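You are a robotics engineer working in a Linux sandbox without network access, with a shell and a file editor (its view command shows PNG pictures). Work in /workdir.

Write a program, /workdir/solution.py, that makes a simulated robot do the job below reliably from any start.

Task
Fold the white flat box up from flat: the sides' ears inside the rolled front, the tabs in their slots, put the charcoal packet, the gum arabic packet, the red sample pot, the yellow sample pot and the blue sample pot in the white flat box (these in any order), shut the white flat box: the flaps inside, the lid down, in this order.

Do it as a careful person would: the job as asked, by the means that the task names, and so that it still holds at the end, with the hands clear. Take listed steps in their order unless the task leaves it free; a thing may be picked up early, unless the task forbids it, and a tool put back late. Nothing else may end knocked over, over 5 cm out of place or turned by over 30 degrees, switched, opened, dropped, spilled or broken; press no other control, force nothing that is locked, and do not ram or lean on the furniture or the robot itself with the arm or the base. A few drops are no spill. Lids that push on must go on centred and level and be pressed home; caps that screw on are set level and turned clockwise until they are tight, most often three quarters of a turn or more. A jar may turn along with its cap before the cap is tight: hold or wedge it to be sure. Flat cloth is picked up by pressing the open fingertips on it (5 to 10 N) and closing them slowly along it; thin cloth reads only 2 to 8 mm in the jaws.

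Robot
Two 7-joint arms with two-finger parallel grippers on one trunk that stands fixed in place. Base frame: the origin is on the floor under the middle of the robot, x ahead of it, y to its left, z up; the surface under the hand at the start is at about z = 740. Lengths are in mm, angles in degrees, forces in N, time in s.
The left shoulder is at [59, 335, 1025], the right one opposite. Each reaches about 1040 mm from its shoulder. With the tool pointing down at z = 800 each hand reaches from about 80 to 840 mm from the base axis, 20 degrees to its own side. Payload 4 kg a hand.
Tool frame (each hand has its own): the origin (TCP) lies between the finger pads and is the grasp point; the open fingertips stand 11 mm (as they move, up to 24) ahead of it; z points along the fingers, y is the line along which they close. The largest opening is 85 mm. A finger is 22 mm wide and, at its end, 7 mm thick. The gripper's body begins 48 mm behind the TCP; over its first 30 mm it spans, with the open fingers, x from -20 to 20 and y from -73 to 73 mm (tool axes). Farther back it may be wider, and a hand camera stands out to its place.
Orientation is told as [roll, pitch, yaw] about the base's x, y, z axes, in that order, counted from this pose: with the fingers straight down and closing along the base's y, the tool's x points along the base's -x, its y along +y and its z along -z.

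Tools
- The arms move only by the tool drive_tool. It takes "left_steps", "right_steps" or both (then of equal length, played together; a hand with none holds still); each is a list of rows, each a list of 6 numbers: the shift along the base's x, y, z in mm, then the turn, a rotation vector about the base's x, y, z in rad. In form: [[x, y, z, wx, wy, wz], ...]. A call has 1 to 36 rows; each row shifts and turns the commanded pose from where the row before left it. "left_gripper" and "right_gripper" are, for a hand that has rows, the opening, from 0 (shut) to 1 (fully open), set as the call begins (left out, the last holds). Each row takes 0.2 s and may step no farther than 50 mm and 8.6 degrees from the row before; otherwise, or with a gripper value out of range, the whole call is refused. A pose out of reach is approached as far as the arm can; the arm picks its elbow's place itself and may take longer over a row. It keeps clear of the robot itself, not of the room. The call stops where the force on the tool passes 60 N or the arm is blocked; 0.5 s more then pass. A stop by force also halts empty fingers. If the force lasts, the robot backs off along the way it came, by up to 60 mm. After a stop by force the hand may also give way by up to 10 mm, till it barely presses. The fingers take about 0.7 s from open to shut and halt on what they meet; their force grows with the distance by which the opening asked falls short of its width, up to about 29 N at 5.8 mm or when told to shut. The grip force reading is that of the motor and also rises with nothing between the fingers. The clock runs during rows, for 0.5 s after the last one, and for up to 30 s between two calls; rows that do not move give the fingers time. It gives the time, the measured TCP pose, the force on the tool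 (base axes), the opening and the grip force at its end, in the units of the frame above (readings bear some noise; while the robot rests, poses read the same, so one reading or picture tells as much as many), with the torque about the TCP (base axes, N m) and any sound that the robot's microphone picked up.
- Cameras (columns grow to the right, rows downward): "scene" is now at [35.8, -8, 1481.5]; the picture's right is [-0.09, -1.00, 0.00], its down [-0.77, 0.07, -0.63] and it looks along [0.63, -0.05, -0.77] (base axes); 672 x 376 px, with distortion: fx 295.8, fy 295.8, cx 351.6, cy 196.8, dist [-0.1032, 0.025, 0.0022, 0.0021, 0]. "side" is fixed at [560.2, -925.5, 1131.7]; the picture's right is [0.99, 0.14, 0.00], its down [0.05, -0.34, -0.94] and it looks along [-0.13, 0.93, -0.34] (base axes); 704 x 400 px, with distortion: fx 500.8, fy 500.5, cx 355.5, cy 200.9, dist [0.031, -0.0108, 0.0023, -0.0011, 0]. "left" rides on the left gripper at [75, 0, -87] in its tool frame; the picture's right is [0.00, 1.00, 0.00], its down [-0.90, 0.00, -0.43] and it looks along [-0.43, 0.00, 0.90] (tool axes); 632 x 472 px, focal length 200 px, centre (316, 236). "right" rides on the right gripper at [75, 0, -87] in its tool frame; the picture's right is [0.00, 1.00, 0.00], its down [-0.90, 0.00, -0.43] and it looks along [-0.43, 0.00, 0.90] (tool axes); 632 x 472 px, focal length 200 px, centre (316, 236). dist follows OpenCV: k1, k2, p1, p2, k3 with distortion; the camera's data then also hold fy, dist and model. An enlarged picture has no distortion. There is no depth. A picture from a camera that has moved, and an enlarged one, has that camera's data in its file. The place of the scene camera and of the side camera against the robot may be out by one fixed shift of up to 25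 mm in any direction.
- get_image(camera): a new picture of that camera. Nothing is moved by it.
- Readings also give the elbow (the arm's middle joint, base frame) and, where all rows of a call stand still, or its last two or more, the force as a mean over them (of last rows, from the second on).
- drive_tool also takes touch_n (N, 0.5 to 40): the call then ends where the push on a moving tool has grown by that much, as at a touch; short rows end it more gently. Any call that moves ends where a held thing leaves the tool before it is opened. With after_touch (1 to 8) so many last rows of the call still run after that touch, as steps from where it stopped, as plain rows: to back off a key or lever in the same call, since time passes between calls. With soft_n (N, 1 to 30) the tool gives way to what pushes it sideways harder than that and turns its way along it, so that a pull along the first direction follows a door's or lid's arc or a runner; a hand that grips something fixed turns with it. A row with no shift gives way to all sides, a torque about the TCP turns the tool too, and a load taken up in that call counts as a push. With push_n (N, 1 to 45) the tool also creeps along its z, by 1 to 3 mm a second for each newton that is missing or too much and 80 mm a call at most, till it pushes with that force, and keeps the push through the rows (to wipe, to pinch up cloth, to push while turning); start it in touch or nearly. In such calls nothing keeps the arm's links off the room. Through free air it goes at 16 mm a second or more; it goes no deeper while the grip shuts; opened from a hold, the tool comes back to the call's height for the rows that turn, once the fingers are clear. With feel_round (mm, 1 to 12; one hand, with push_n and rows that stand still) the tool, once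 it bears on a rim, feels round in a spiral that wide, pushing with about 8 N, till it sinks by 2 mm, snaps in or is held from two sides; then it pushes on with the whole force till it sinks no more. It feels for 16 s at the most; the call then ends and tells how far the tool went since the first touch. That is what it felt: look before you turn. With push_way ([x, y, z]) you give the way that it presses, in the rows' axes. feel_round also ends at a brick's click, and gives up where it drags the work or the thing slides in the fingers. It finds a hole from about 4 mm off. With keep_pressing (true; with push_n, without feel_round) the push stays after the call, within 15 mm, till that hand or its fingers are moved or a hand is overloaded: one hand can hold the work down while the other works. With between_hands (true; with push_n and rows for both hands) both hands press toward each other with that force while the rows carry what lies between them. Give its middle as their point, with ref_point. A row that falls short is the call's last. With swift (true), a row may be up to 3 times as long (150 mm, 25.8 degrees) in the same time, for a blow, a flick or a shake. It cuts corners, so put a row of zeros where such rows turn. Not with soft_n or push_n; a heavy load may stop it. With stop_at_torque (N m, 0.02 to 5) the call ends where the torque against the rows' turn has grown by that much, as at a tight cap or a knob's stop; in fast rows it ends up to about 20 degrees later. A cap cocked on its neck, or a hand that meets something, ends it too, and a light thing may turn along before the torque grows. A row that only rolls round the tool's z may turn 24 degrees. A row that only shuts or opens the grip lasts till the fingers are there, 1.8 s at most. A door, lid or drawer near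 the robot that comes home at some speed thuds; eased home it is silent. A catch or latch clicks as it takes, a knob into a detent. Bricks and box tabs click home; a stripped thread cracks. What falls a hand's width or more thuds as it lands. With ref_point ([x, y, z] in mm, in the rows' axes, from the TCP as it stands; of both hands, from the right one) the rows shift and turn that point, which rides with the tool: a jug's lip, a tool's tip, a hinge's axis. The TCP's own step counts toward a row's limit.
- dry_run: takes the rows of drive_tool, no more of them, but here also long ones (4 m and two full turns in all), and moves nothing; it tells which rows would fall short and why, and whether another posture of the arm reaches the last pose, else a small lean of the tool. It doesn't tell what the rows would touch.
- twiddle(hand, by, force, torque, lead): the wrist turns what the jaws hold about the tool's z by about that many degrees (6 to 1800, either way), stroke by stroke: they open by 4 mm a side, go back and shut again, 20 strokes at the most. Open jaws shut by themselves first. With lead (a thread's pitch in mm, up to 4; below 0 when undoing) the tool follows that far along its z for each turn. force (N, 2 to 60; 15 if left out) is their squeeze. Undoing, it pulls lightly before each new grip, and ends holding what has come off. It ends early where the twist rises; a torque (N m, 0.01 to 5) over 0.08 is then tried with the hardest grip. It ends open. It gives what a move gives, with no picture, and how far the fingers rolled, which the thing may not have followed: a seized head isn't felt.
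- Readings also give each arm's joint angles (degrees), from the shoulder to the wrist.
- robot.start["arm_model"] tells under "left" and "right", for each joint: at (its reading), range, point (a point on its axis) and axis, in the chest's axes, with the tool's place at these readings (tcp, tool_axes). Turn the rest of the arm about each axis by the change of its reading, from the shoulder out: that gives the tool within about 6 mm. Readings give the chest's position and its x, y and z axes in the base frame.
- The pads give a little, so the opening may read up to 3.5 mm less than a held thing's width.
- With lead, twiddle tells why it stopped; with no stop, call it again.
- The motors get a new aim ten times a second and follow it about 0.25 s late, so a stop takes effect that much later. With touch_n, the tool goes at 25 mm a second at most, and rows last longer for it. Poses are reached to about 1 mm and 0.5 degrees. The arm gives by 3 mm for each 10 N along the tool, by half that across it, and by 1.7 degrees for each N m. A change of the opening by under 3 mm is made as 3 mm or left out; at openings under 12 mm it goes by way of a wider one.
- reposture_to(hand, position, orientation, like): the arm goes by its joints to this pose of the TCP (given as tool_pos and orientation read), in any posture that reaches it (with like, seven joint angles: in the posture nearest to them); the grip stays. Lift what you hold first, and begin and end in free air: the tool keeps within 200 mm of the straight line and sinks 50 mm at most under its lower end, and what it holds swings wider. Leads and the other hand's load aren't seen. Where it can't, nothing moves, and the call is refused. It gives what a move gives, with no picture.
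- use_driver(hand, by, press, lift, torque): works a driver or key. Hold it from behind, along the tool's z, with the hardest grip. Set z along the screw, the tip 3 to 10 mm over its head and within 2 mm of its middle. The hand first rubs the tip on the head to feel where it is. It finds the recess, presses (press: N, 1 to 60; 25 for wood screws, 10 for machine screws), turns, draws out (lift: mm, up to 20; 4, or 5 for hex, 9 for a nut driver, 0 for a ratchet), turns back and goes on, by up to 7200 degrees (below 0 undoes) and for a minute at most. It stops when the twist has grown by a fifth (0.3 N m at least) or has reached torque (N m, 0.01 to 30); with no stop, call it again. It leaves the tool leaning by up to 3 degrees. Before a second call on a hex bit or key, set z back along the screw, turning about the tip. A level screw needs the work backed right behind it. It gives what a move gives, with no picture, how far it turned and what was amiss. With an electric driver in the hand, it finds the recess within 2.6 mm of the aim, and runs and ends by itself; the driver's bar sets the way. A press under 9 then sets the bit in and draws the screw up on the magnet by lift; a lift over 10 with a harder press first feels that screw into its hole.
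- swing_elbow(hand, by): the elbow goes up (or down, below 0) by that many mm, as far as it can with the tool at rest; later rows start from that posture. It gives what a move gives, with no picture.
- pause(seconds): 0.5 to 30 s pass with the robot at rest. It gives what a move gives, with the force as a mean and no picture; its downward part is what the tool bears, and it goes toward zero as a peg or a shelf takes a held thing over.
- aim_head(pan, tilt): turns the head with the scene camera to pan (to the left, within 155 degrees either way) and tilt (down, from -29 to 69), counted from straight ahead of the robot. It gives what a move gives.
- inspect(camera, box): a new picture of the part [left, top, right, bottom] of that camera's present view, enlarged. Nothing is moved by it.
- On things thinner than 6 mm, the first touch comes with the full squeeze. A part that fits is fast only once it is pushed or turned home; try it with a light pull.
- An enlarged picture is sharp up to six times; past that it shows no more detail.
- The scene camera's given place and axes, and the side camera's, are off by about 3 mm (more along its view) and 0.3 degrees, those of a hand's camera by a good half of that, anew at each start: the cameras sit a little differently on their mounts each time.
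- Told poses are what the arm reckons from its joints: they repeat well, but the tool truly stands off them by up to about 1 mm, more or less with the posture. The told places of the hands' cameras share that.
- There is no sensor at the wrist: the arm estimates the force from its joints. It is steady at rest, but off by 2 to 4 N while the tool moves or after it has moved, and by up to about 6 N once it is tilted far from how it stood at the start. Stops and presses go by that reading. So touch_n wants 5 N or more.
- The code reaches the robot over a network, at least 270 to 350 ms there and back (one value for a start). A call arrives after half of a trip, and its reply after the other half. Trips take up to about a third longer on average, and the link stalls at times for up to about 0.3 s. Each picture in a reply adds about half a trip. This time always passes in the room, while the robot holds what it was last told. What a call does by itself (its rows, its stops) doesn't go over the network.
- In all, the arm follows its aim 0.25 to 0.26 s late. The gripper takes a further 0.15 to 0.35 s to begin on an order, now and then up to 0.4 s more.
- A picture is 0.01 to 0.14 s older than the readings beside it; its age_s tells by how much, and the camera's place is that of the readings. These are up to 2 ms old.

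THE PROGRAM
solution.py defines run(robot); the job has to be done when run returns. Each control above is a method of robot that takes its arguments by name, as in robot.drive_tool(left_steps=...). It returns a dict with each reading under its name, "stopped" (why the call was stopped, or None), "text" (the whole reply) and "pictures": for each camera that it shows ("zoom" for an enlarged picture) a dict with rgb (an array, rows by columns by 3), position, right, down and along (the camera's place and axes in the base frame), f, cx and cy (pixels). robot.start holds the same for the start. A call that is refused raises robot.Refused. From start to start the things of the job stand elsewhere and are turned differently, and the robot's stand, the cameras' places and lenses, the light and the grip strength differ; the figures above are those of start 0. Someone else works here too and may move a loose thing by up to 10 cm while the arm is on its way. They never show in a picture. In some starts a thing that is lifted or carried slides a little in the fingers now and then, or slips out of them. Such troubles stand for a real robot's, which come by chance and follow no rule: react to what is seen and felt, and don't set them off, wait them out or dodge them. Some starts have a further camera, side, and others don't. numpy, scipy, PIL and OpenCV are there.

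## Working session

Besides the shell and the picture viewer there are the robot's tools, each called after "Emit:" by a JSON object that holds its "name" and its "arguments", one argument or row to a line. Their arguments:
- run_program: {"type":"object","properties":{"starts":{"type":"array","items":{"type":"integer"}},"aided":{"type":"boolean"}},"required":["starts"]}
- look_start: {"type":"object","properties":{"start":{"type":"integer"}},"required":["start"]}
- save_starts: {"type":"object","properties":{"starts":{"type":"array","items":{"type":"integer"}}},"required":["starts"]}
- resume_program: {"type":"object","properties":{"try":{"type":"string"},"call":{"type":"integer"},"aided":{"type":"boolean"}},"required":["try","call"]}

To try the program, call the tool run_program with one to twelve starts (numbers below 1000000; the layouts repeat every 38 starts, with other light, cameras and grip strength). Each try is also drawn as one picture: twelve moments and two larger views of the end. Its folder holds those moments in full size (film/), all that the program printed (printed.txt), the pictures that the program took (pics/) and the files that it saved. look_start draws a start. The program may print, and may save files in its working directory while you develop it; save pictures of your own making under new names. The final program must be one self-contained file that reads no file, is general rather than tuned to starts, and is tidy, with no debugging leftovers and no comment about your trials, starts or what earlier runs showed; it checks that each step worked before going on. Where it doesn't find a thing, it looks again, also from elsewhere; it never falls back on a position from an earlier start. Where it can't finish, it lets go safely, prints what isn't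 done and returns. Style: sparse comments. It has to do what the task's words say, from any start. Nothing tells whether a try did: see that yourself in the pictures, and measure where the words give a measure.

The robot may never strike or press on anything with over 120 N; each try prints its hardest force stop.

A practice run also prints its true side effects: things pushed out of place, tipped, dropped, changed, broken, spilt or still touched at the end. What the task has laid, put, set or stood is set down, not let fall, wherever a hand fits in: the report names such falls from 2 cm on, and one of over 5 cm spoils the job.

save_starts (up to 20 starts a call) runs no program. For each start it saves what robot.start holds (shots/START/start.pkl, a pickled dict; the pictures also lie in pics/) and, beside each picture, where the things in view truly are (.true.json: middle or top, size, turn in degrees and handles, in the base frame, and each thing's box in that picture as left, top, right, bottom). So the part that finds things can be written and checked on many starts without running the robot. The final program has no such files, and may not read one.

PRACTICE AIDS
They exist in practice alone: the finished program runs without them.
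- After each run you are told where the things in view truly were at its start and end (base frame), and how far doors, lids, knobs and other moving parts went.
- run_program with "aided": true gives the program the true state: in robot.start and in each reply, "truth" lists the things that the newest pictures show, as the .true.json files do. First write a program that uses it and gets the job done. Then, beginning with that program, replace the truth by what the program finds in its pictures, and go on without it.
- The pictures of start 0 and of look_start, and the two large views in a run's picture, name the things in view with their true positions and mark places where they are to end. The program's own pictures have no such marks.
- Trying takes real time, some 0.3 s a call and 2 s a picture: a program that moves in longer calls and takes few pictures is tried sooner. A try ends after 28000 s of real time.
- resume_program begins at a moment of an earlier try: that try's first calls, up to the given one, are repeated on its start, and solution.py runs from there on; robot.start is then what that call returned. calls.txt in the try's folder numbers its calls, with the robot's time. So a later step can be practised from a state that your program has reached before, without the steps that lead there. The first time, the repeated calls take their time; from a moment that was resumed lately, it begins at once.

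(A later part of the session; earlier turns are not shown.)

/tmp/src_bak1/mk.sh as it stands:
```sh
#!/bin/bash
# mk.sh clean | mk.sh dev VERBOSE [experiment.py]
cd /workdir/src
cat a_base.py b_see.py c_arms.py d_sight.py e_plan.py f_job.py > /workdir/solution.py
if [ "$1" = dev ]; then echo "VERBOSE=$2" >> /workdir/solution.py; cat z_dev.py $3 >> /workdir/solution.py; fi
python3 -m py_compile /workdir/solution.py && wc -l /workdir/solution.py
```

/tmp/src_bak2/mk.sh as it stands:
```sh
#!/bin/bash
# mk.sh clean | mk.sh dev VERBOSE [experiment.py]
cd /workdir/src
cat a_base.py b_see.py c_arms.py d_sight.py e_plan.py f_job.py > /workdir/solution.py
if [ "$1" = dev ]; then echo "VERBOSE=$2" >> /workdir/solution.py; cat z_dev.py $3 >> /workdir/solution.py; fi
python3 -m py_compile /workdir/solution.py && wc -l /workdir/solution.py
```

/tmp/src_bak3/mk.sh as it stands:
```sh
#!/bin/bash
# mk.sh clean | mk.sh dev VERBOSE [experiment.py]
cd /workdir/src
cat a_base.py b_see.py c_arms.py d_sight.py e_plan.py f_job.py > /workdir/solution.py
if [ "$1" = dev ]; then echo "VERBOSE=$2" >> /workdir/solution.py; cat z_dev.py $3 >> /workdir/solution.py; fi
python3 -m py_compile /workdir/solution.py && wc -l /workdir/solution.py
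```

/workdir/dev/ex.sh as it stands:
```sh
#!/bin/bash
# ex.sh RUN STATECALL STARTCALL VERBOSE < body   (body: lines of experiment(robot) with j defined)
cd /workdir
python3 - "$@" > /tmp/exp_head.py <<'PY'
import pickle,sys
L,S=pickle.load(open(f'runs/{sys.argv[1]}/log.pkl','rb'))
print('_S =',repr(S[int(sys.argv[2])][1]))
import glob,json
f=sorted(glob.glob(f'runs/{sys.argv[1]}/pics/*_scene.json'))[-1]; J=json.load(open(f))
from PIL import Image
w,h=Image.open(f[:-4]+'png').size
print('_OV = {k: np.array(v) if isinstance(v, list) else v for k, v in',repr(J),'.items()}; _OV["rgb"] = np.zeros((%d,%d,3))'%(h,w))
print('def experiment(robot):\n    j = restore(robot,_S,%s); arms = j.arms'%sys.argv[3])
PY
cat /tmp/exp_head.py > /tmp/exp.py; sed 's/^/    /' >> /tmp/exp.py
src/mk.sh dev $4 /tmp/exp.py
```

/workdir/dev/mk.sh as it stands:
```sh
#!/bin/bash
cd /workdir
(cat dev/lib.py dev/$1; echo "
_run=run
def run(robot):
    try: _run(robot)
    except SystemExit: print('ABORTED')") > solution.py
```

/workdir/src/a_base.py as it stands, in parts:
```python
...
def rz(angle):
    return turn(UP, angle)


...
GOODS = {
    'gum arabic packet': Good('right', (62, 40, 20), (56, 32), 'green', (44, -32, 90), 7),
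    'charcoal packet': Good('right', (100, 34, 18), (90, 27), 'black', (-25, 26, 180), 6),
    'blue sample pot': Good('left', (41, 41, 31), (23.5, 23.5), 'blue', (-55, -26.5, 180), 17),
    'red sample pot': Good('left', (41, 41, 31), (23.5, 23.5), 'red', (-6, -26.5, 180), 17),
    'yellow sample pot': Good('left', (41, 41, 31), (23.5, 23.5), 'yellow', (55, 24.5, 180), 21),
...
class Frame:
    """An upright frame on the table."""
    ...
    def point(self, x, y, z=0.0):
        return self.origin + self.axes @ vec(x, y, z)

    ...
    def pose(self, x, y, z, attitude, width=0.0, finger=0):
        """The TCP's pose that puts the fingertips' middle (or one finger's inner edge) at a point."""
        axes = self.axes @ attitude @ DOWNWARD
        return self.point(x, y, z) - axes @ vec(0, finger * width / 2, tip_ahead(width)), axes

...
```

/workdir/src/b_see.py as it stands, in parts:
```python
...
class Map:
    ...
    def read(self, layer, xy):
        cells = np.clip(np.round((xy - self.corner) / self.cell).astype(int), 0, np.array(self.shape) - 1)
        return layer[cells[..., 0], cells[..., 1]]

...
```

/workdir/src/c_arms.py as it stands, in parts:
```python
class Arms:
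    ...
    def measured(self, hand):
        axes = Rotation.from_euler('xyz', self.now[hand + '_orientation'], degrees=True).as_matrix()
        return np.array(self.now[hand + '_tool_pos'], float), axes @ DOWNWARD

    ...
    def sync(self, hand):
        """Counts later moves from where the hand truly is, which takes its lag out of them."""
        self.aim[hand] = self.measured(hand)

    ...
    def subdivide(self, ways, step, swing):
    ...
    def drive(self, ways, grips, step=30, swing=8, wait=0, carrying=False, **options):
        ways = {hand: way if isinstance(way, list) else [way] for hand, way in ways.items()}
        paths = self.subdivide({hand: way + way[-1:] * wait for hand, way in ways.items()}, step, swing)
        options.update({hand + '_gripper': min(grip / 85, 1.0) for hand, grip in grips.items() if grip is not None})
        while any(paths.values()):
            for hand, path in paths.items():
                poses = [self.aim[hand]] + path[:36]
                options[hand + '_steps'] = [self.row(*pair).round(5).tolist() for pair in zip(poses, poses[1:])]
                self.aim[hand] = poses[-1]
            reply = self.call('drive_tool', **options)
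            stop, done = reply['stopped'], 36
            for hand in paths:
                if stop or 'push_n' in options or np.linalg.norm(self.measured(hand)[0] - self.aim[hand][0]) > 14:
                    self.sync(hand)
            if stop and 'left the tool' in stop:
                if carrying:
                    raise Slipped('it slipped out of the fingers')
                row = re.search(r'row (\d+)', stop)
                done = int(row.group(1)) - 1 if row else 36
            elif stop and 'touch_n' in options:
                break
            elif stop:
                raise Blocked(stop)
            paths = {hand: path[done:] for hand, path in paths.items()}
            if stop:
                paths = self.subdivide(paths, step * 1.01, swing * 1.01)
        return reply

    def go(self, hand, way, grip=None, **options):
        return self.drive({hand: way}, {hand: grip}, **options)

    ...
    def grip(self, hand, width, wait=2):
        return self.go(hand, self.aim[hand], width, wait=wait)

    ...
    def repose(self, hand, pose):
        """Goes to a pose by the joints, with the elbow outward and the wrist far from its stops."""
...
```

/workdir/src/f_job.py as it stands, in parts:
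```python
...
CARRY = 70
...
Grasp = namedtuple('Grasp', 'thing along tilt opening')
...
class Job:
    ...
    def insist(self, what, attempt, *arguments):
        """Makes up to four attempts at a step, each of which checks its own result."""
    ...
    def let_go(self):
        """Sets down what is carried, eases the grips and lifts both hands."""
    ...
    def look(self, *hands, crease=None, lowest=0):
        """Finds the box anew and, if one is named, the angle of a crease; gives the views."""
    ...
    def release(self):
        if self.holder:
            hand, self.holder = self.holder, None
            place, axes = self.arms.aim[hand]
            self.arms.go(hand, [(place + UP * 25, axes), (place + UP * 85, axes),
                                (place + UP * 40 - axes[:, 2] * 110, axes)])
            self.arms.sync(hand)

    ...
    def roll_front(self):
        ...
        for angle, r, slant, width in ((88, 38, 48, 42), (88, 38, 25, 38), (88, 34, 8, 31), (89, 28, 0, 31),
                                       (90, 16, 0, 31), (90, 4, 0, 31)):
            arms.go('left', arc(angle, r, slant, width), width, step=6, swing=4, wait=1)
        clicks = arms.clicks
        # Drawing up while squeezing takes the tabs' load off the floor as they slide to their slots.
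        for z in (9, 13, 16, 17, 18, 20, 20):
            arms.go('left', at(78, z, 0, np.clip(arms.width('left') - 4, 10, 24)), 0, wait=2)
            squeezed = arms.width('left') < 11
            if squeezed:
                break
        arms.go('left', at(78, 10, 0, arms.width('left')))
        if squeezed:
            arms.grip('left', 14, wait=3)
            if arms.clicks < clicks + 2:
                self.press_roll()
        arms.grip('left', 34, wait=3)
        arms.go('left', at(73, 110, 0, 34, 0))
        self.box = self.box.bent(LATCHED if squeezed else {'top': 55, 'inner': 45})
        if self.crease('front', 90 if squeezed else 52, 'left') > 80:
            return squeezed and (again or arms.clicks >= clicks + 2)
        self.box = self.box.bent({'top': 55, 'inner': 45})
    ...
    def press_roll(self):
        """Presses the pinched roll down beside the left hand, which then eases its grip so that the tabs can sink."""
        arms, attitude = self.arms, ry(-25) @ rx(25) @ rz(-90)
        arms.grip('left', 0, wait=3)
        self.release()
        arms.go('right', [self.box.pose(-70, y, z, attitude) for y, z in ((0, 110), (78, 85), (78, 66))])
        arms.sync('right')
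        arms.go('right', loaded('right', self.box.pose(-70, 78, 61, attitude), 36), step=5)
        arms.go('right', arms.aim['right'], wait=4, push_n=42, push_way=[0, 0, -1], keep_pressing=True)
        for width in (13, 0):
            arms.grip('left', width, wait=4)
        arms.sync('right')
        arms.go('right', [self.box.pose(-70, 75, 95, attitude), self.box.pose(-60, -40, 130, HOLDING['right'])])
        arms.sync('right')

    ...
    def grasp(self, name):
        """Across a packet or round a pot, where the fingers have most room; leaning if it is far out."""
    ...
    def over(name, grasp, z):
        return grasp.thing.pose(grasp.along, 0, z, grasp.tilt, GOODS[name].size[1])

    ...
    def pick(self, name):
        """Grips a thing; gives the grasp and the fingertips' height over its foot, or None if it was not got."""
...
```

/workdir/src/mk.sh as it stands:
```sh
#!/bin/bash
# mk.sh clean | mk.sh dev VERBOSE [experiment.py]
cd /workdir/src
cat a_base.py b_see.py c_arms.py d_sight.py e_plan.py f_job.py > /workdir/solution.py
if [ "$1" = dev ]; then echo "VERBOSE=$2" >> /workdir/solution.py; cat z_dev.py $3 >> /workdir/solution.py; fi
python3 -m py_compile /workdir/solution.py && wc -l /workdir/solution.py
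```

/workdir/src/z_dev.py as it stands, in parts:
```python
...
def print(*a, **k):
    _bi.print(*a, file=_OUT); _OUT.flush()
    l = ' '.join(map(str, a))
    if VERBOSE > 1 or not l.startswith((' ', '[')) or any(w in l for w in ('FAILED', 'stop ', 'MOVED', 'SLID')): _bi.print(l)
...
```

```bash
cd /workdir; python3 - <<'EOF'
p='src/f_job.py'; s=open(p).read()
old="""        if squeezed:
            arms.grip('left', 14, wait=3)
            if arms.clicks < clicks + 2:
                self.press_roll()
"""
new="""        if squeezed:
            self.press_roll()
"""
assert old in s; s=s.replace(old,new)
old="""        arms.grip('left', 0, wait=3)
        self.release()
        arms.go('right', [self.box.pose(-70, y, z, attitude)"""
new="""        for width in (14, 0):
            arms.grip('left', width, wait=3)
        self.release()
        arms.go('right', [self.box.pose(-70, y, z, attitude)"""
assert old in s; s=s.replace(old,new)
open(p,'w').write(s)
p='src/c_arms.py'; s=open(p).read()
old="""                if stop or 'push_n' in options or np.linalg.norm(self.measured(hand)[0] - self.aim[hand][0]) > 14:
                    self.sync(hand)
"""
new="""                lag = np.linalg.norm(self.measured(hand)[0] - self.aim[hand][0])
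                if stop or lag > 14 or 'push_n' in options or f'{hand} hand out of reach' in reply['text']:
                    self.sync(hand)
"""
assert old in s; s=s.replace(old,new)
open(p,'w').write(s)
EOF
grep -A3 '! 147' runs/061_start46/dev.txt | cut -c1-120; grep '^\[' runs/061_start59/dev.txt | cut -c1-70
cat > dev/drop.py <<'EOF'
def drop(name, x, y, z=CARRY):
    good = GOODS[name]; hand = good.hand
    j.look(); grasp, pinch = j.pick(name)
    yaw = good.slot[2] + j.box.place[2]
    at = Grasp(Frame(*j.box.point(x, y)[:2], yaw + 180 * (yaw < 70)), grasp.along, np.eye(3), 60)
    arms.go(hand, [j.over(name, grasp, CARRY + pinch), j.over(name, at, CARRY + pinch), j.over(name, at, z + pinch)], wait=1)
    arms.grip(hand, good.size[1] + 8); j.carrier = None; j.let_go()
    print('DROPPED', name, x, y)
    j.insist('put the ' + name, j.pack, name)
arms.repose('left', j.box.pose(0, 280, 150, rz(180)))
arms.repose('right', j.box.pose(0, -150, 150, rz(90)))
EOF
```

```text
   ! 147 right hand out of reach, approached as far as the arm can: row 4 (row 4: joint 4 at its end (1 is at the should
     #147 r e(-5 -5 1) F(0 -1 -0) w33.9 front=90 top=82 inner=99 Ns=89 Nfe=90 Fs=89 Ffe=90 Fbe=-33
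     #148 r e(-5 -4 2) F(1 -2 2) w33.9 front=90 top=82 inner=98 Ns=89 Nfe=90 Fs=89 Ffe=90 Fbe=-33
     #149 r e(-5 -4 2) F(0 -2 0) w33.9 front=90 top=82 inner=98 Ns=89 Nfe=90 Fs=89 Ffe=90 Fbe=148
[19 t54] raise the near side (523 99 1)  j7 (-26 47) elb (311 320 1362
[37 t89] shift the box (528 100 -2) front=1 Ns=78 Nfe=-20 Nbe=-20 j7 (
[37 t89] raise the far side (528 100 -2) front=1 Ns=78 Nfe=-20 Nbe=-20
[61 t134] turn the far front ear in (522 99 -1) Ns=78 Nfe=-20 Nbe=-19 
[68 t146] turn the near front ear in (522 100 -1) Ns=78 Nfe=-20 Nbe=-1
[75 t160] bend the top of the front (523 100 -1) Ns=79 Nfe=86 Nbe=-19 
[110 t225] roll the front and click its tabs home (519 99 -1) front=1 
[133 t272] shift the box (521 99 -1) front=90 top=80 inner=99 Ns=89 Nf
[134 t282] turn the far back ear in (521 99 -1) front=90 top=80 inner=
[146 t300] turn the near back ear in (518 100 -1) front=90 top=81 inne
[156 t317] shift the box (518 100 -1) front=90 top=81 inner=98 Ns=89 N
[158 t321] put the gum arabic packet in the box (518 100 -1) front=90 
[172 t346] put the charcoal packet in the box (519 100 -1) front=90 to
[187 t375] put the blue sample pot in the box (521 101 -1) front=90 to
[201 t398] put the red sample pot in the box (521 104 -1) front=90 top
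[215 t422] put the yellow sample pot in the box (521 104 -1) front=90 
[230 t448] shift the box (522 104 -1) front=90 top=81 inner=98 Ns=89 N
[230 t448] fold the lid's far wing up (522 104 -1) front=90 top=81 inn
[250 t487] shift the box (522 104 -1) front=90 top=81 inner=98 Ns=89 N
[250 t487] fold the lid's near wing up (522 104 -1) front=90 top=81 in
[270 t521] shift the box (519 105 -1) front=90 top=81 inner=98 Ns=89 N
[279 t536] fold the lid's flap up (519 106 3) front=90 top=82 inner=97
[299 t574] shift the box (519 105 3) front=90 top=82 inner=97 flap=91 
[301 t583] shut (519 105 3) front=90 top=82 inner=97 flap=91 Ns=89 Nw=
```

```bash
cd /workdir; python3 - <<'EOF'
p='src/c_arms.py'; s=open(p).read()
old="""            paths = {hand: path[done:] for hand, path in paths.items()}
            if stop:
                paths = self.subdivide(paths, step * 1.01, swing * 1.01)
"""
new="""            paths = self.subdivide({hand: path[done:] for hand, path in paths.items()}, step * 1.01, swing * 1.01)
"""
assert old in s; s=s.replace(old,new)
open(p,'w').write(s)
EOF
(cat dev/drop.py; cat <<'EOF'
drop('gum arabic packet', 44, -32)
drop('charcoal packet', -25, 26)
arms.repose('right', j.box.pose(20, -280, 150, rz(180)))
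drop('blue sample pot', -40, 26)
drop('red sample pot', -6, -26.5)
drop('yellow sample pot', 55, 40)
EOF
) | dev/ex.sh 061_start59 156 156 1
```

```text
1499 /workdir/solution.py
```

Emit:
{"name": "resume_program", "arguments": {
  "try": "runs/061_start59",
  "call": 156,
  "aided": true
}}

```text
start 59: the program ran to its end; ended at 586 s after 170 calls; force stops 0; side effects: set charcoal was dropped, not set down; set gum was dropped, not set down; set red was dropped, not set down; set yellow was dropped, not set down; charcoal packet was let fall 7 cm into its place; gum arabic packet was let fall 5 cm into its place; picture: runs/062_start59/film.png
truly, at the start (base frame, mm): white flat box middle [522.0, 98.0, 741.0], turned -179.0 degrees; charcoal packet middle [519.0, -320.0, 757.0], turned -46.0 degrees; white flat box inside top [522.0, 96.0, 743.0], turned -179.0 degrees; gum arabic packet middle [443.0, -392.0, 758.0], turned -46.0 degrees; sample pot middle [621.0, 390.0, 763.0], turned -93.0 degrees; sample pot middle [541.0, 393.0, 763.0], turned -93.0 degrees; sample pot middle [461.0, 397.0, 763.0], turned -93.0 degrees; white flat box lid flap middle [526.0, -193.0, 741.0], turned to 0.0 degrees (shut 90.0, open 0.0); white flat box lid middle [524.0, -101.0, 741.0], turned to 0.0 degrees (shut 90.0, open 0.0); jar board middle [541.0, 393.0, 744.0], turned -93.0 degrees; white flat box right lid wing middle [421.0, -106.0, 741.0], turned to 0.0 degrees (shut 90.0, open 0.0); white flat box left lid wing middle [628.0, -103.0, 741.0], turned to 0.0 degrees (shut 90.0, open 0.0); white flat box back wall middle [523.0, -4.0, 741.0], turned to -0.0 degrees (shut 90.0, open 0.0); white flat box inner wall middle [519.0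, 258.0, 741.0], turned to -0.0 degrees (shut 90.0, open 0.0); white flat box wall top middle [520.0, 229.0, 741.0], turned to -0.0 degrees (shut 90.0, open 0.0); goods board middle [479.0, -358.0, 744.0], turned -46.0 degrees
truly, at the end (base frame, mm): white flat box middle [528.0, 105.0, 741.0], turned 178.0 degrees; charcoal packet middle [507.0, 132.0, 752.0], turned -2.0 degrees; white flat box inside top [528.0, 103.0, 743.0], turned 178.0 degrees; gum arabic packet middle [572.0, 70.0, 753.0], turned -92.0 degrees; sample pot middle [521.0, 79.0, 758.0], turned -109.0 degrees; sample pot middle [585.0, 142.0, 758.0], turned -114.0 degrees; sample pot middle [473.0, 81.0, 758.0], turned -109.0 degrees; white flat box wall top middle [531.0, 178.0, 793.0], turned to 83.8 degrees (shut 90.0, open 0.0); white flat box left front ear middle [591.0, 176.0, 767.0], turned to 89.6 degrees (shut 90.0, open 0.0); white flat box left side middle [617.0, 101.0, 767.0], turned to 89.1 degrees (shut 90.0, open 0.0); white flat box inner wall middle [531.0, 174.0, 768.0], turned to 95.4 degrees (shut 90.0, open 0.0); white flat box front wall middle [531.0, 181.0, 767.0], turned to 89.5 degrees (shut 90.0, open 0.0); white flat box left back ear middle [586.0, 29.0, 767.0], turned to 89.7 degrees (shut 90.0, open 0.0); white flat box right front ear middle [471.0, 181.0, 767.0], turned to 89.6 degrees (shut 90.0, open 0.0); white flat box right side middle [439.0, 108.0, 767.0], turned to 89.3 degrees (shut 90.0, open 0.0); white flat box right back ear middle [464.0, 32.0, 767.0], turned to 85.6 degrees (shut 90.0, open 0.0)
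truly, parts that move: white flat box lid flap turns from 90 (shut) to 0 (open) degrees: 0 at the start, 0 to 0 on the way, 0 at the end; white flat box lid turns from 90 (shut) to 0 (open) degrees: 0 at the start, -0.6 to 0 on the way, -0 at the end; white flat box right lid wing turns from 90 (shut) to 0 (open) degrees: 0 at the start, 0 to 0 on the way, 0 at the end; white flat box left lid wing turns from 90 (shut) to 0 (open) degrees: 0 at the start, 0 to 0.1 on the way, 0.1 at the end; white flat box back wall turns from 90 (shut) to 0 (open) degrees: -0 at the start, -0.6 to 0.8 on the way, 0 at the end; white flat box inner wall turns from 90 (shut) to 0 (open) degrees: -0 at the start, -1.3 to 109.2 on the way, 95.4 at the end; white flat box wall top turns from 90 (shut) to 0 (open) degrees: -0 at the start, -0 to 118.6 on the way, 83.8 at the end; white flat box front wall turns from 90 (shut) to 0 (open) degrees: -0 at the start, -0 to 90.3 on the way, 89.5 at the end
DROPPED gum arabic packet 44 -32
DROPPED charcoal packet -25 26
DROPPED blue sample pot -40 26
DROPPED red sample pot -6 -26.5
DROPPED yellow sample pot 55 40
   FAILED ATTEMPT 305 put the yellow sample pot
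   FAILED ATTEMPT 312 put the yellow sample pot
   FAILED ATTEMPT 319 put the yellow sample pot
   FAILED ATTEMPT 326 put the yellow sample pot
Traceback (most recent call last):
  File "solution.py", line 1475, in run
    (experiment if 'experiment' in globals() else _run)(robot)
    ~~~~~~~~~~~~~~~~~~~~~~~~~~~~~~~~~~~~~~~~~~~~~~~~~~~^^^^^^^
  File "solution.py", line 1499, in experiment
    drop('yellow sample pot', 55, 40)
    ~~~~^^^^^^^^^^^^^^^^^^^^^^^^^^^^^
  File "solution.py", line 1491, in drop
    j.insist('put the ' + name, j.pack, name)
    ~~~~~~~~^^^^^^^^^^^^^^^^^^^^^^^^^^^^^^^^^
  File "solution.py", line 1461, in _ins2
    return _ins(self, what, logged, *a)
  File "solution.py", line 776, in insist
    raise Failed(f'could not {what}')
<run_path>.Failed: could not put the yellow sample pot
```

```bash
cd /workdir; grep -v '^     #\|look' runs/062_start59/dev.txt | cut -c1-130 | head -90; grep -A14 'DROPPED yellow' runs/062_start59/dev.txt | cut -c1-120; ls runs/062_start59/pics | tail -8
```

```text
   sight 161 gum arabic packet shift 1.9 (442.7 -393.0 133.7) err (-0.3 -1.0) yaw -46.0 foot 8.0
   footing 8.0 
     held 166 gum arabic packet (-0.5 0.2 20.1) -90.0 w39.9
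     held 167 gum arabic packet (-0.5 -0.8 86.4) -91.0 w47.9
DROPPED gum arabic packet 44 -32
[171 t345] put the gum arabic packet (519 100 -1) front=90 top=81 inner=98 Ns=89 Nfe=90 Nbe=86 Fs=89 Ffe=90 Fbe=90 j7 (-11 -143) e
   sight 174 gum arabic packet shift inf (442.7 -393.0 133.7) err (-121.3 -461.0) yaw -91.0 foot 3.0
   sight 178 gum arabic packet shift 2.6 (563.6 68.2 89.2) err (-0.4 0.2) yaw -91.0 foot 3.0
   footing 2.8 
     held 183 gum arabic packet (1.3 0.1 20.2) -91.0 w39.9
     held 184 gum arabic packet (0.6 -0.0 20.4) -91.0 w39.9
     held 185 gum arabic packet (0.7 0.1 20.5) -90.0 w39.9
   sight 189 gum arabic packet shift 1.7 (563.8 67.1 90.0) err (-0.2 0.1) yaw -91.0 foot 3.0
   sight 192 charcoal packet shift 1.3 (518.6 -320.2 133.6) err (-0.4 -0.2) yaw -46.0 foot 8.0
   footing 8.0 
     held 197 charcoal packet (-1.6 -0.1 20.1) -1.0 w33.4
     held 198 charcoal packet (-2.2 -0.1 87.2) -3.0 w42.6
DROPPED charcoal packet -25 26
[202 t398] put the charcoal packet (520 101 -1) front=90 top=81 inner=98 Ns=89 Nfe=90 Nbe=86 Fs=89 Ffe=90 Fbe=90 j7 (-10 -69) elb 
   sight 205 charcoal packet shift inf (518.6 -320.2 133.6) err (23.6 -446.2) yaw -3.0 foot 3.0
   sight 209 charcoal packet shift 1.9 (495.0 125.4 177.1) err (0.0 -0.6) yaw -3.0 foot 3.0
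   footing 2.8 
     held 214 charcoal packet (0.3 -0.6 21.7) -3.0 w33.4
     held 215 charcoal packet (1.4 -0.4 21.1) -1.0 w33.4
     held 216 charcoal packet (0.6 -0.6 21.4) 0.0 w33.1
   sight 220 charcoal packet shift 2.3 (497.2 129.0 179.2) err (0.2 -0.0) yaw -1.0 foot 3.0
   sight 224 blue sample pot shift 2.4 (462.7 397.4 180.0) err (1.7 0.4) yaw -93.0 foot 8.0
   footing 8.0 
     held 229 sample pot (-2.0 0.1 24.6) -102.0 w39.9
     held 230 sample pot (-2.2 0.9 74.9) -108.0 w48.6
DROPPED blue sample pot -40 26
[234 t450] put the blue sample pot (520 103 -1) front=90 top=84 inner=95 Ns=89 Nfe=90 Nbe=86 Fs=89 Ffe=90 Fbe=90 j7 (-44 -38) elb 
   sight 237 blue sample pot shift inf (462.7 397.4 180.0) err (-78.3 4.4) yaw -93.0 foot 8.0
   sight 240 blue sample pot shift 10.8 (478.9 128.7 180.0) err (-0.1 -0.3) yaw -108.0 foot 21.0
   footing 18.8 
     held 245 sample pot (-0.5 -0.1 20.7) -108.0 w39.9
     held 246 sample pot (-0.2 0.1 20.6) -108.0 w39.9
     held 247 sample pot (-0.1 -0.1 21.2) -108.0 w39.9
   sight 251 blue sample pot shift 1.3 (466.1 77.9 90.0) err (2.1 -0.1) yaw -108.0 foot 3.0
   sight 254 red sample pot shift 2.1 (622.6 390.0 45.0) err (1.6 0.0) yaw -93.0 foot 8.0
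   footing 8.0 
     held 259 sample pot (-1.1 0.3 23.5) -99.0 w40.3
     held 260 sample pot (-2.1 0.3 91.2) -106.0 w49.0
DROPPED red sample pot -6 -26.5
[264 t498] put the red sample pot (520 103 -1) front=90 top=84 inner=95 Ns=89 Nfe=90 Nbe=86 Fs=89 Ffe=90 Fbe=90 j7 (-46 -38) elb (
   sight 267 red sample pot shift inf (622.6 390.0 45.0) err (81.6 -3.0) yaw -93.0 foot 8.0
   sight 271 red sample pot shift 3.8 (513.5 76.8 45.0) err (1.5 -0.2) yaw -106.0 foot 3.0
   footing 2.8 
     held 276 sample pot (-1.4 0.7 23.1) -106.0 w39.9
     held 277 sample pot (-2.0 0.3 23.3) -107.0 w39.9
     held 278 sample pot (-1.8 0.3 23.1) -107.0 w39.9
   sight 282 red sample pot shift 0.5 (513.8 77.3 45.0) err (1.8 0.3) yaw -107.0 foot 3.0
   sight 285 yellow sample pot shift 2.0 (542.7 393.9 45.0) err (1.7 0.9) yaw -93.0 foot 8.0
   footing 8.0 
     held 290 sample pot (-1.7 0.1 28.4) -101.0 w40.3
     held 291 sample pot (-0.7 0.0 96.0) -112.0 w49.0
DROPPED yellow sample pot 55 40
[295 t546] put the yellow sample pot (520 103 -1) front=90 top=84 inner=95 Ns=89 Nfe=90 Nbe=86 Fs=89 Ffe=90 Fbe=90 j7 (-35 -37) el
   sight 298 yellow sample pot shift inf (542.7 393.9 45.0) err (-32.3 251.9) yaw -112.0 foot 3.0
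   sight 301 yellow sample pot shift 3.5 (575.7 141.8 45.0) err (0.7 -0.2) yaw -112.0 foot 3.0
   footing 2.8 
   touch 304 stopped in row 8 (left hand): the force on the tool changed by as much as was asked; the commanded pose now li
   FAILED ATTEMPT 305 put the yellow sample pot
   sight 308 yellow sample pot shift 0.1 (575.7 141.7 45.0) err (0.7 -0.3) yaw -112.0 foot 3.0
   footing 2.8 
   touch 311 stopped in row 7 (left hand): the force on the tool changed by as much as was asked; the commanded pose now li
   FAILED ATTEMPT 312 put the yellow sample pot
   sight 315 yellow sample pot shift 0.3 (576.1 141.8 56.3) err (1.1 -0.2) yaw -112.0 foot 3.0
   footing 2.8 
   touch 318 stopped in row 8 (left hand): the force on the tool changed by as much as was asked; the commanded pose now li
   FAILED ATTEMPT 319 put the yellow sample pot
   sight 322 yellow sample pot shift 9.3 (585.4 142.3 45.0) err (1.4 0.3) yaw -114.0 foot 3.0
   footing 2.8 
   touch 325 stopped in row 8 (left hand): the force on the tool changed by as much as was asked; the commanded pose now li
   FAILED ATTEMPT 326 put the yellow sample pot
Traceback (most recent call last):
  File "solution.py", line 1475, in run
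    (experiment if 'experiment' in globals() else _run)(robot)
    ~~~~~~~~~~~~~~~~~~~~~~~~~~~~~~~~~~~~~~~~~~~~~~~~~~~^^^^^^^
  File "solution.py", line 1499, in experiment
    drop('yellow sample pot', 55, 40)
    ~~~~^^^^^^^^^^^^^^^^^^^^^^^^^^^^^
  File "solution.py", line 1491, in drop
    j.insist('put the ' + name, j.pack, name)
    ~~~~~~~~^^^^^^^^^^^^^^^^^^^^^^^^^^^^^^^^^
  File "solution.py", line 1461, in _ins2
    return _ins(self, what, logged, *a)
  File "solution.py", line 776, in insist
    raise Failed(f'could not {what}')
<run_path>.Failed: could not put the yellow sample pot
DROPPED yellow sample pot 55 40
[295 t546] put the yellow sample pot (520 103 -1) front=90 top=84 inner=95 Ns=89 Nfe=90 Nbe=86 Fs=89 Ffe=90 Fbe=90 j7 (-
   look 296 (520.3 103.2 -1.1) err (1.3 0.2 -0.1) share 0.73 0.1s
     #297 l e(-1 1 0) F(-2 1 -1) w63.1 front=90 top=84 inner=95 Nfe=90
   sight 298 yellow sample pot shift inf (542.7 393.9 45.0) err (-32.3 251.9) yaw -112.0 foot 3.0
     #300 l e(-0 -0 -0) F(1 0 1) w47.9 front=90 top=84 inner=95 Ns=89 Nfe=90 Fs=89 Ffe=90 Fbe=90
   sight 301 yellow sample pot shift 3.5 (575.7 141.8 45.0) err (0.7 -0.2) yaw -112.0 foot 3.0
     #302 l e(-1 -0 -0) F(-0 -0 -0) w47.9 front=90 top=84 inner=95 Ns=89 Nfe=90 Nbe=86 Fs=89 Ffe=90 Fbe=90
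   footing 2.8 
   touch 304 stopped in row 8 (left hand): the force on the tool changed by as much as was asked; the commanded pose now
     #304 l e(3 -0 21) F(-2 1 3) w48.3 front=90 top=84 inner=95 Ns=89 Nfe=90 Fs=89 Ffe=90 Fbe=90
     #305 l e(1 1 -1) F(0 1 -2) w47.9 front=90 top=84 inner=95 Ns=89 Nfe=90 Nbe=86 Fs=89 Ffe=90 Fbe=90
   FAILED ATTEMPT 305 put the yellow sample pot
   look 306 (520.4 103.2 -1.1) err (1.4 0.2 -0.1) share 0.69 0.1s
     #307 l e(0 1 -1) F(-0 -1 -0) w47.9 front=90 top=84 inner=95 Ns=89 Nfe=90 Fs=89 Ffe=90 Fbe=90
360_left.json
360_left.png
363_zoom.json
363_zoom.png
365_left.json
365_left.png
367_left.json
367_left.png
```

```bash
cd /workdir; (sed '/j.insist/d' dev/drop.py; cat <<'EOF'
drop('gum arabic packet', 50, -68)
drop('charcoal packet', -30, -78)
arms.repose('right', j.box.pose(20, -280, 150, rz(180)))
drop('blue sample pot', -55, 56)
drop('red sample pot', 0, 66)
drop('yellow sample pot', 55, 88)
arms.repose('left', j.box.pose(60, 60, 150, rz(180)))
j.look('left')
EOF
) | dev/ex.sh 061_start59 156 156 1
```

```text
1500 /workdir/solution.py
```

Emit:
{"name": "resume_program", "arguments": {
  "try": "runs/061_start59",
  "call": 156,
  "aided": true
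}}

```text
start 59: the program ran to its end; ended at 437 s after 71 calls; force stops 0; side effects: set gum was dropped, not set down; set red was dropped, not set down; set yellow was dropped, not set down; set blue was dropped, not set down; gum arabic packet was let fall 5 cm into its place; sample pot was let fall 6 cm into its place; picture: runs/063_start59/film.png
truly, at the start (base frame, mm): white flat box middle [522.0, 98.0, 741.0], turned -179.0 degrees; charcoal packet middle [519.0, -320.0, 757.0], turned -46.0 degrees; white flat box inside top [522.0, 96.0, 743.0], turned -179.0 degrees; gum arabic packet middle [443.0, -392.0, 758.0], turned -46.0 degrees; sample pot middle [621.0, 390.0, 763.0], turned -93.0 degrees; sample pot middle [541.0, 393.0, 763.0], turned -93.0 degrees; sample pot middle [461.0, 397.0, 763.0], turned -93.0 degrees; white flat box lid flap middle [526.0, -193.0, 741.0], turned to 0.0 degrees (shut 90.0, open 0.0); white flat box lid middle [524.0, -101.0, 741.0], turned to 0.0 degrees (shut 90.0, open 0.0); jar board middle [541.0, 393.0, 744.0], turned -93.0 degrees; white flat box right lid wing middle [421.0, -106.0, 741.0], turned to 0.0 degrees (shut 90.0, open 0.0); white flat box left lid wing middle [628.0, -103.0, 741.0], turned to 0.0 degrees (shut 90.0, open 0.0); white flat box back wall middle [523.0, -4.0, 741.0], turned to -0.0 degrees (shut 90.0, open 0.0); white flat box inner wall middle [519.0, 258.0, 741.0], turned to -0.0 degrees (shut 90.0, open 0.0); white flat box wall top middle [520.0, 229.0, 741.0], turned to -0.0 degrees (shut 90.0, open 0.0); goods board middle [479.0, -358.0, 744.0], turned -46.0 degrees
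truly, at the end (base frame, mm): white flat box middle [517.0, 100.0, 741.0], turned 180.0 degrees; charcoal packet middle [502.0, 22.0, 780.0], turned 6.0 degrees; white flat box inside top [517.0, 98.0, 743.0], turned 180.0 degrees; gum arabic packet middle [563.0, 87.0, 753.0], turned 88.0 degrees; sample pot middle [519.0, 152.0, 763.0], turned 180.0 degrees; sample pot middle [574.0, 194.0, 760.0], turned 180.0 degrees; sample pot middle [463.0, 152.0, 763.0], turned -180.0 degrees; white flat box wall top middle [517.0, 174.0, 793.0], turned to 81.3 degrees (shut 90.0, open 0.0); white flat box left front ear middle [577.0, 173.0, 768.0], turned to 89.6 degrees (shut 90.0, open 0.0); white flat box inner wall middle [517.0, 170.0, 768.0], turned to 97.8 degrees (shut 90.0, open 0.0); white flat box front wall middle [517.0, 177.0, 767.0], turned to 89.5 degrees (shut 90.0, open 0.0); white flat box left side middle [606.0, 100.0, 767.0], turned to 89.0 degrees (shut 90.0, open 0.0); white flat box left back ear middle [578.0, 25.0, 767.0], turned to 86.5 degrees (shut 90.0, open 0.0); white flat box lid flap middle [516.0, -192.0, 742.0], turned to 0.0 degrees (shut 90.0, open 0.0); white flat box lid middle [516.0, -99.0, 742.0], turned to -0.2 degrees (shut 90.0, open 0.0); white flat box right side middle [428.0, 100.0, 767.0], turned to 89.3 degrees (shut 90.0, open 0.0)
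truly, parts that move: white flat box lid flap turns from 90 (shut) to 0 (open) degrees: 0 at the start, 0 to 0 on the way, 0 at the end; white flat box lid turns from 90 (shut) to 0 (open) degrees: 0 at the start, -0.4 to 0 on the way, -0.2 at the end; white flat box right lid wing turns from 90 (shut) to 0 (open) degrees: 0 at the start, 0 to 0 on the way, 0 at the end; white flat box left lid wing turns from 90 (shut) to 0 (open) degrees: 0 at the start, 0 to 0.1 on the way, 0.1 at the end; white flat box back wall turns from 90 (shut) to 0 (open) degrees: -0 at the start, -0 to 0.3 on the way, 0.2 at the end; white flat box inner wall turns from 90 (shut) to 0 (open) degrees: -0 at the start, -0 to 98 on the way, 97.8 at the end; white flat box wall top turns from 90 (shut) to 0 (open) degrees: -0 at the start, -0 to 81.3 on the way, 81.3 at the end; white flat box right back ear turns from 90 (shut) to 0 (open) degrees: 85.7 at the start, 85.4 to 85.7 on the way, 85.4 at the end
DROPPED gum arabic packet 50 -68
DROPPED charcoal packet -30 -78
DROPPED blue sample pot -55 56
DROPPED red sample pot 0 66
DROPPED yellow sample pot 55 88
```

```bash
cd /workdir; ls runs/063_start59/pics | tail -6; python3 - <<'EOF'
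from PIL import Image
import glob
a=Image.open(sorted(glob.glob('runs/063_start59/pics/*_zoom.png'))[-1]); b=Image.open(sorted(glob.glob('runs/063_start59/pics/*_left.png'))[-1])
print(a.size,b.size)
o=Image.new('RGB',(a.size[0]+b.size[0],max(a.size[1],b.size[1]))); o.paste(a,(0,0)); o.paste(b,(a.size[0],0)); o.save('t.png')
EOF
```

```text
254_left.json
254_left.png
265_zoom.json
265_zoom.png
266_left.json
266_left.png
(672, 378) (632, 472)
```

View /workdir/t.png

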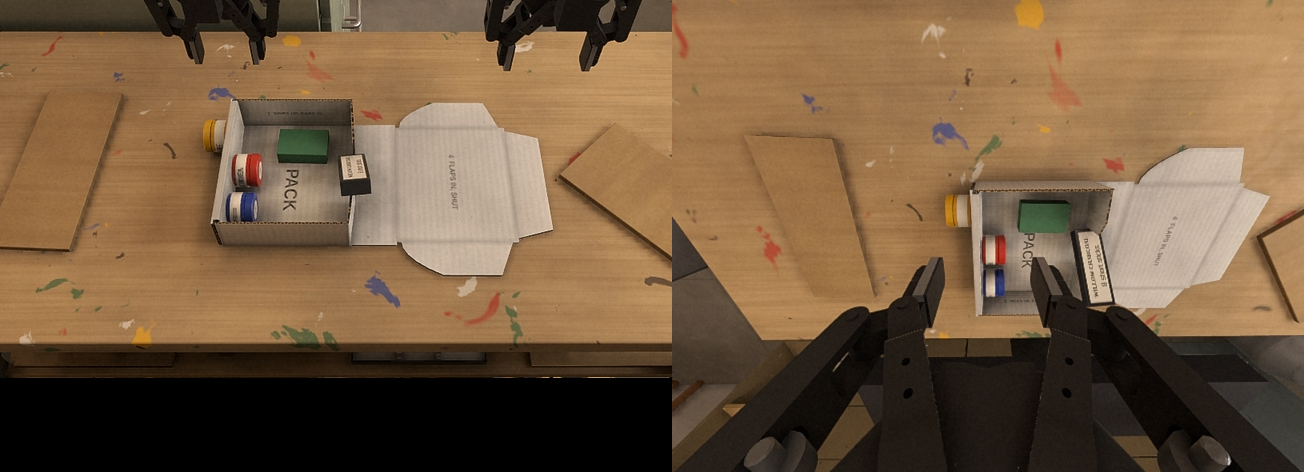

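```bash
cd /workdir; grep -l 'slipped' runs/*/dev.txt; for f in $(grep -l 'slipped' runs/*/dev.txt); do echo == $f; grep -B6 -A12 'slipped' $f | grep 'held\|slipped\|sight\|^\[' | cut -c1-130; done | head -90
```

```text
runs/048_start8/dev.txt
runs/059_start45/dev.txt
runs/059_start49/dev.txt
runs/059_start53/dev.txt
runs/059_start55/dev.txt
runs/060_start45/dev.txt
== runs/048_start8/dev.txt
   sight yellow sample pot 8.0 (683.2 404.0 90.0) err (-0.8 -0.0) yaw -86.0 foot 8.0
     held 306 sample pot (1.4 -10.2 98.0) -89.0 w29.3
put the yellow sample pot in the box: it slipped out of the fingers
   sight yellow sample pot 8.0 (683.2 413.8 45.0) err (-0.8 -0.2) yaw -89.0 foot 8.0
     held 317 sample pot (0.7 -0.8 27.9) -89.0 w40.9
     held 318 sample pot (0.5 -0.3 27.2) -83.0 w40.9
== runs/059_start45/dev.txt
     held 229 gum arabic packet (-0.6 0.4 19.6) -69.0 w40.0
     held 230 gum arabic packet (39.8 -0.1 92.3) -89.0 w3.6
put the gum arabic packet in the box: it slipped out of the fingers
   sight 237 gum arabic packet shift inf (626.9 -420.4 110.4) err (22.9 -314.4) yaw -89.0 foot 3.0
   sight 240 gum arabic packet shift 5.6 (604.3 -105.6 91.1) err (0.3 0.4) yaw -89.0 foot 3.0
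== runs/059_start49/dev.txt
     held 282 sample pot (-1.0 0.0 93.6) -99.0 w5.3
put the yellow sample pot in the box: it slipped out of the fingers
   sight 289 yellow sample pot shift 1.1 (579.6 384.5 90.0) err (-0.4 1.5) yaw -99.0 foot 8.0
     held 294 sample pot (-0.8 0.1 28.3) -99.0 w39.6
== runs/059_start53/dev.txt
     held 303 sample pot (1.5 0.4 28.0) -90.0 w40.8
     held 304 sample pot (10.0 -38.1 103.4) -69.0 w0.0
put the yellow sample pot in the box: it slipped out of the fingers
   sight 311 yellow sample pot shift inf (553.7 295.1 90.0) err (-34.3 159.1) yaw -69.0 foot 0.0
   sight 314 yellow sample pot shift 6.4 (587.4 136.3 90.0) err (-0.6 0.3) yaw -69.0 foot 0.0
== runs/059_start55/dev.txt
     held 282 sample pot (0.4 0.3 25.8) -76.0 w40.7
     held 283 sample pot (34.8 -29.5 100.7) -41.0 w0.0
put the blue sample pot in the box: it slipped out of the fingers
   sight 290 blue sample pot shift inf (575.3 421.7 135.0) err (-77.7 -17.3) yaw -77.0 foot 8.0
   sight 293 blue sample pot shift 7.3 (554.2 322.7 90.0) err (-0.8 0.7) yaw -41.0 foot 0.0
== runs/060_start45/dev.txt
     held 164 gum arabic packet (-1.3 0.2 20.0) -69.0 w40.0
     held 165 gum arabic packet (60.8 4.7 86.9) -69.0 w0.0
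put the gum arabic packet in the box: it slipped out of the fingers
   sight 172 gum arabic packet shift inf (627.0 -420.4 110.7) err (30.0 -353.4) yaw -69.0 foot 3.0
   sight 175 gum arabic packet shift 5.3 (596.6 -66.9 110.9) err (-0.4 0.1) yaw -69.0 foot 3.0
     held 243 sample pot (0.1 0.3 27.4) -84.0 w40.8
     held 244 gum arabic packet (-11.3 58.6 98.9) -88.0 w9.9
put the yellow sample pot in the box: it slipped out of the fingers
   sight 251 yellow sample pot shift inf (645.4 382.2 45.0) err (30.4 233.2) yaw -62.0 foot 0.0
   sight 254 yellow sample pot shift 7.4 (614.7 148.3 90.0) err (-0.3 -0.7) yaw -62.0 foot 0.0
```

```bash
cd /workdir; src/mk.sh clean; python3 -m pyflakes solution.py 2>&1 | head; awk 'length>120' solution.py | wc -l
```

```text
1360 /workdir/solution.py
python3.13: No module named pyflakes
8
```

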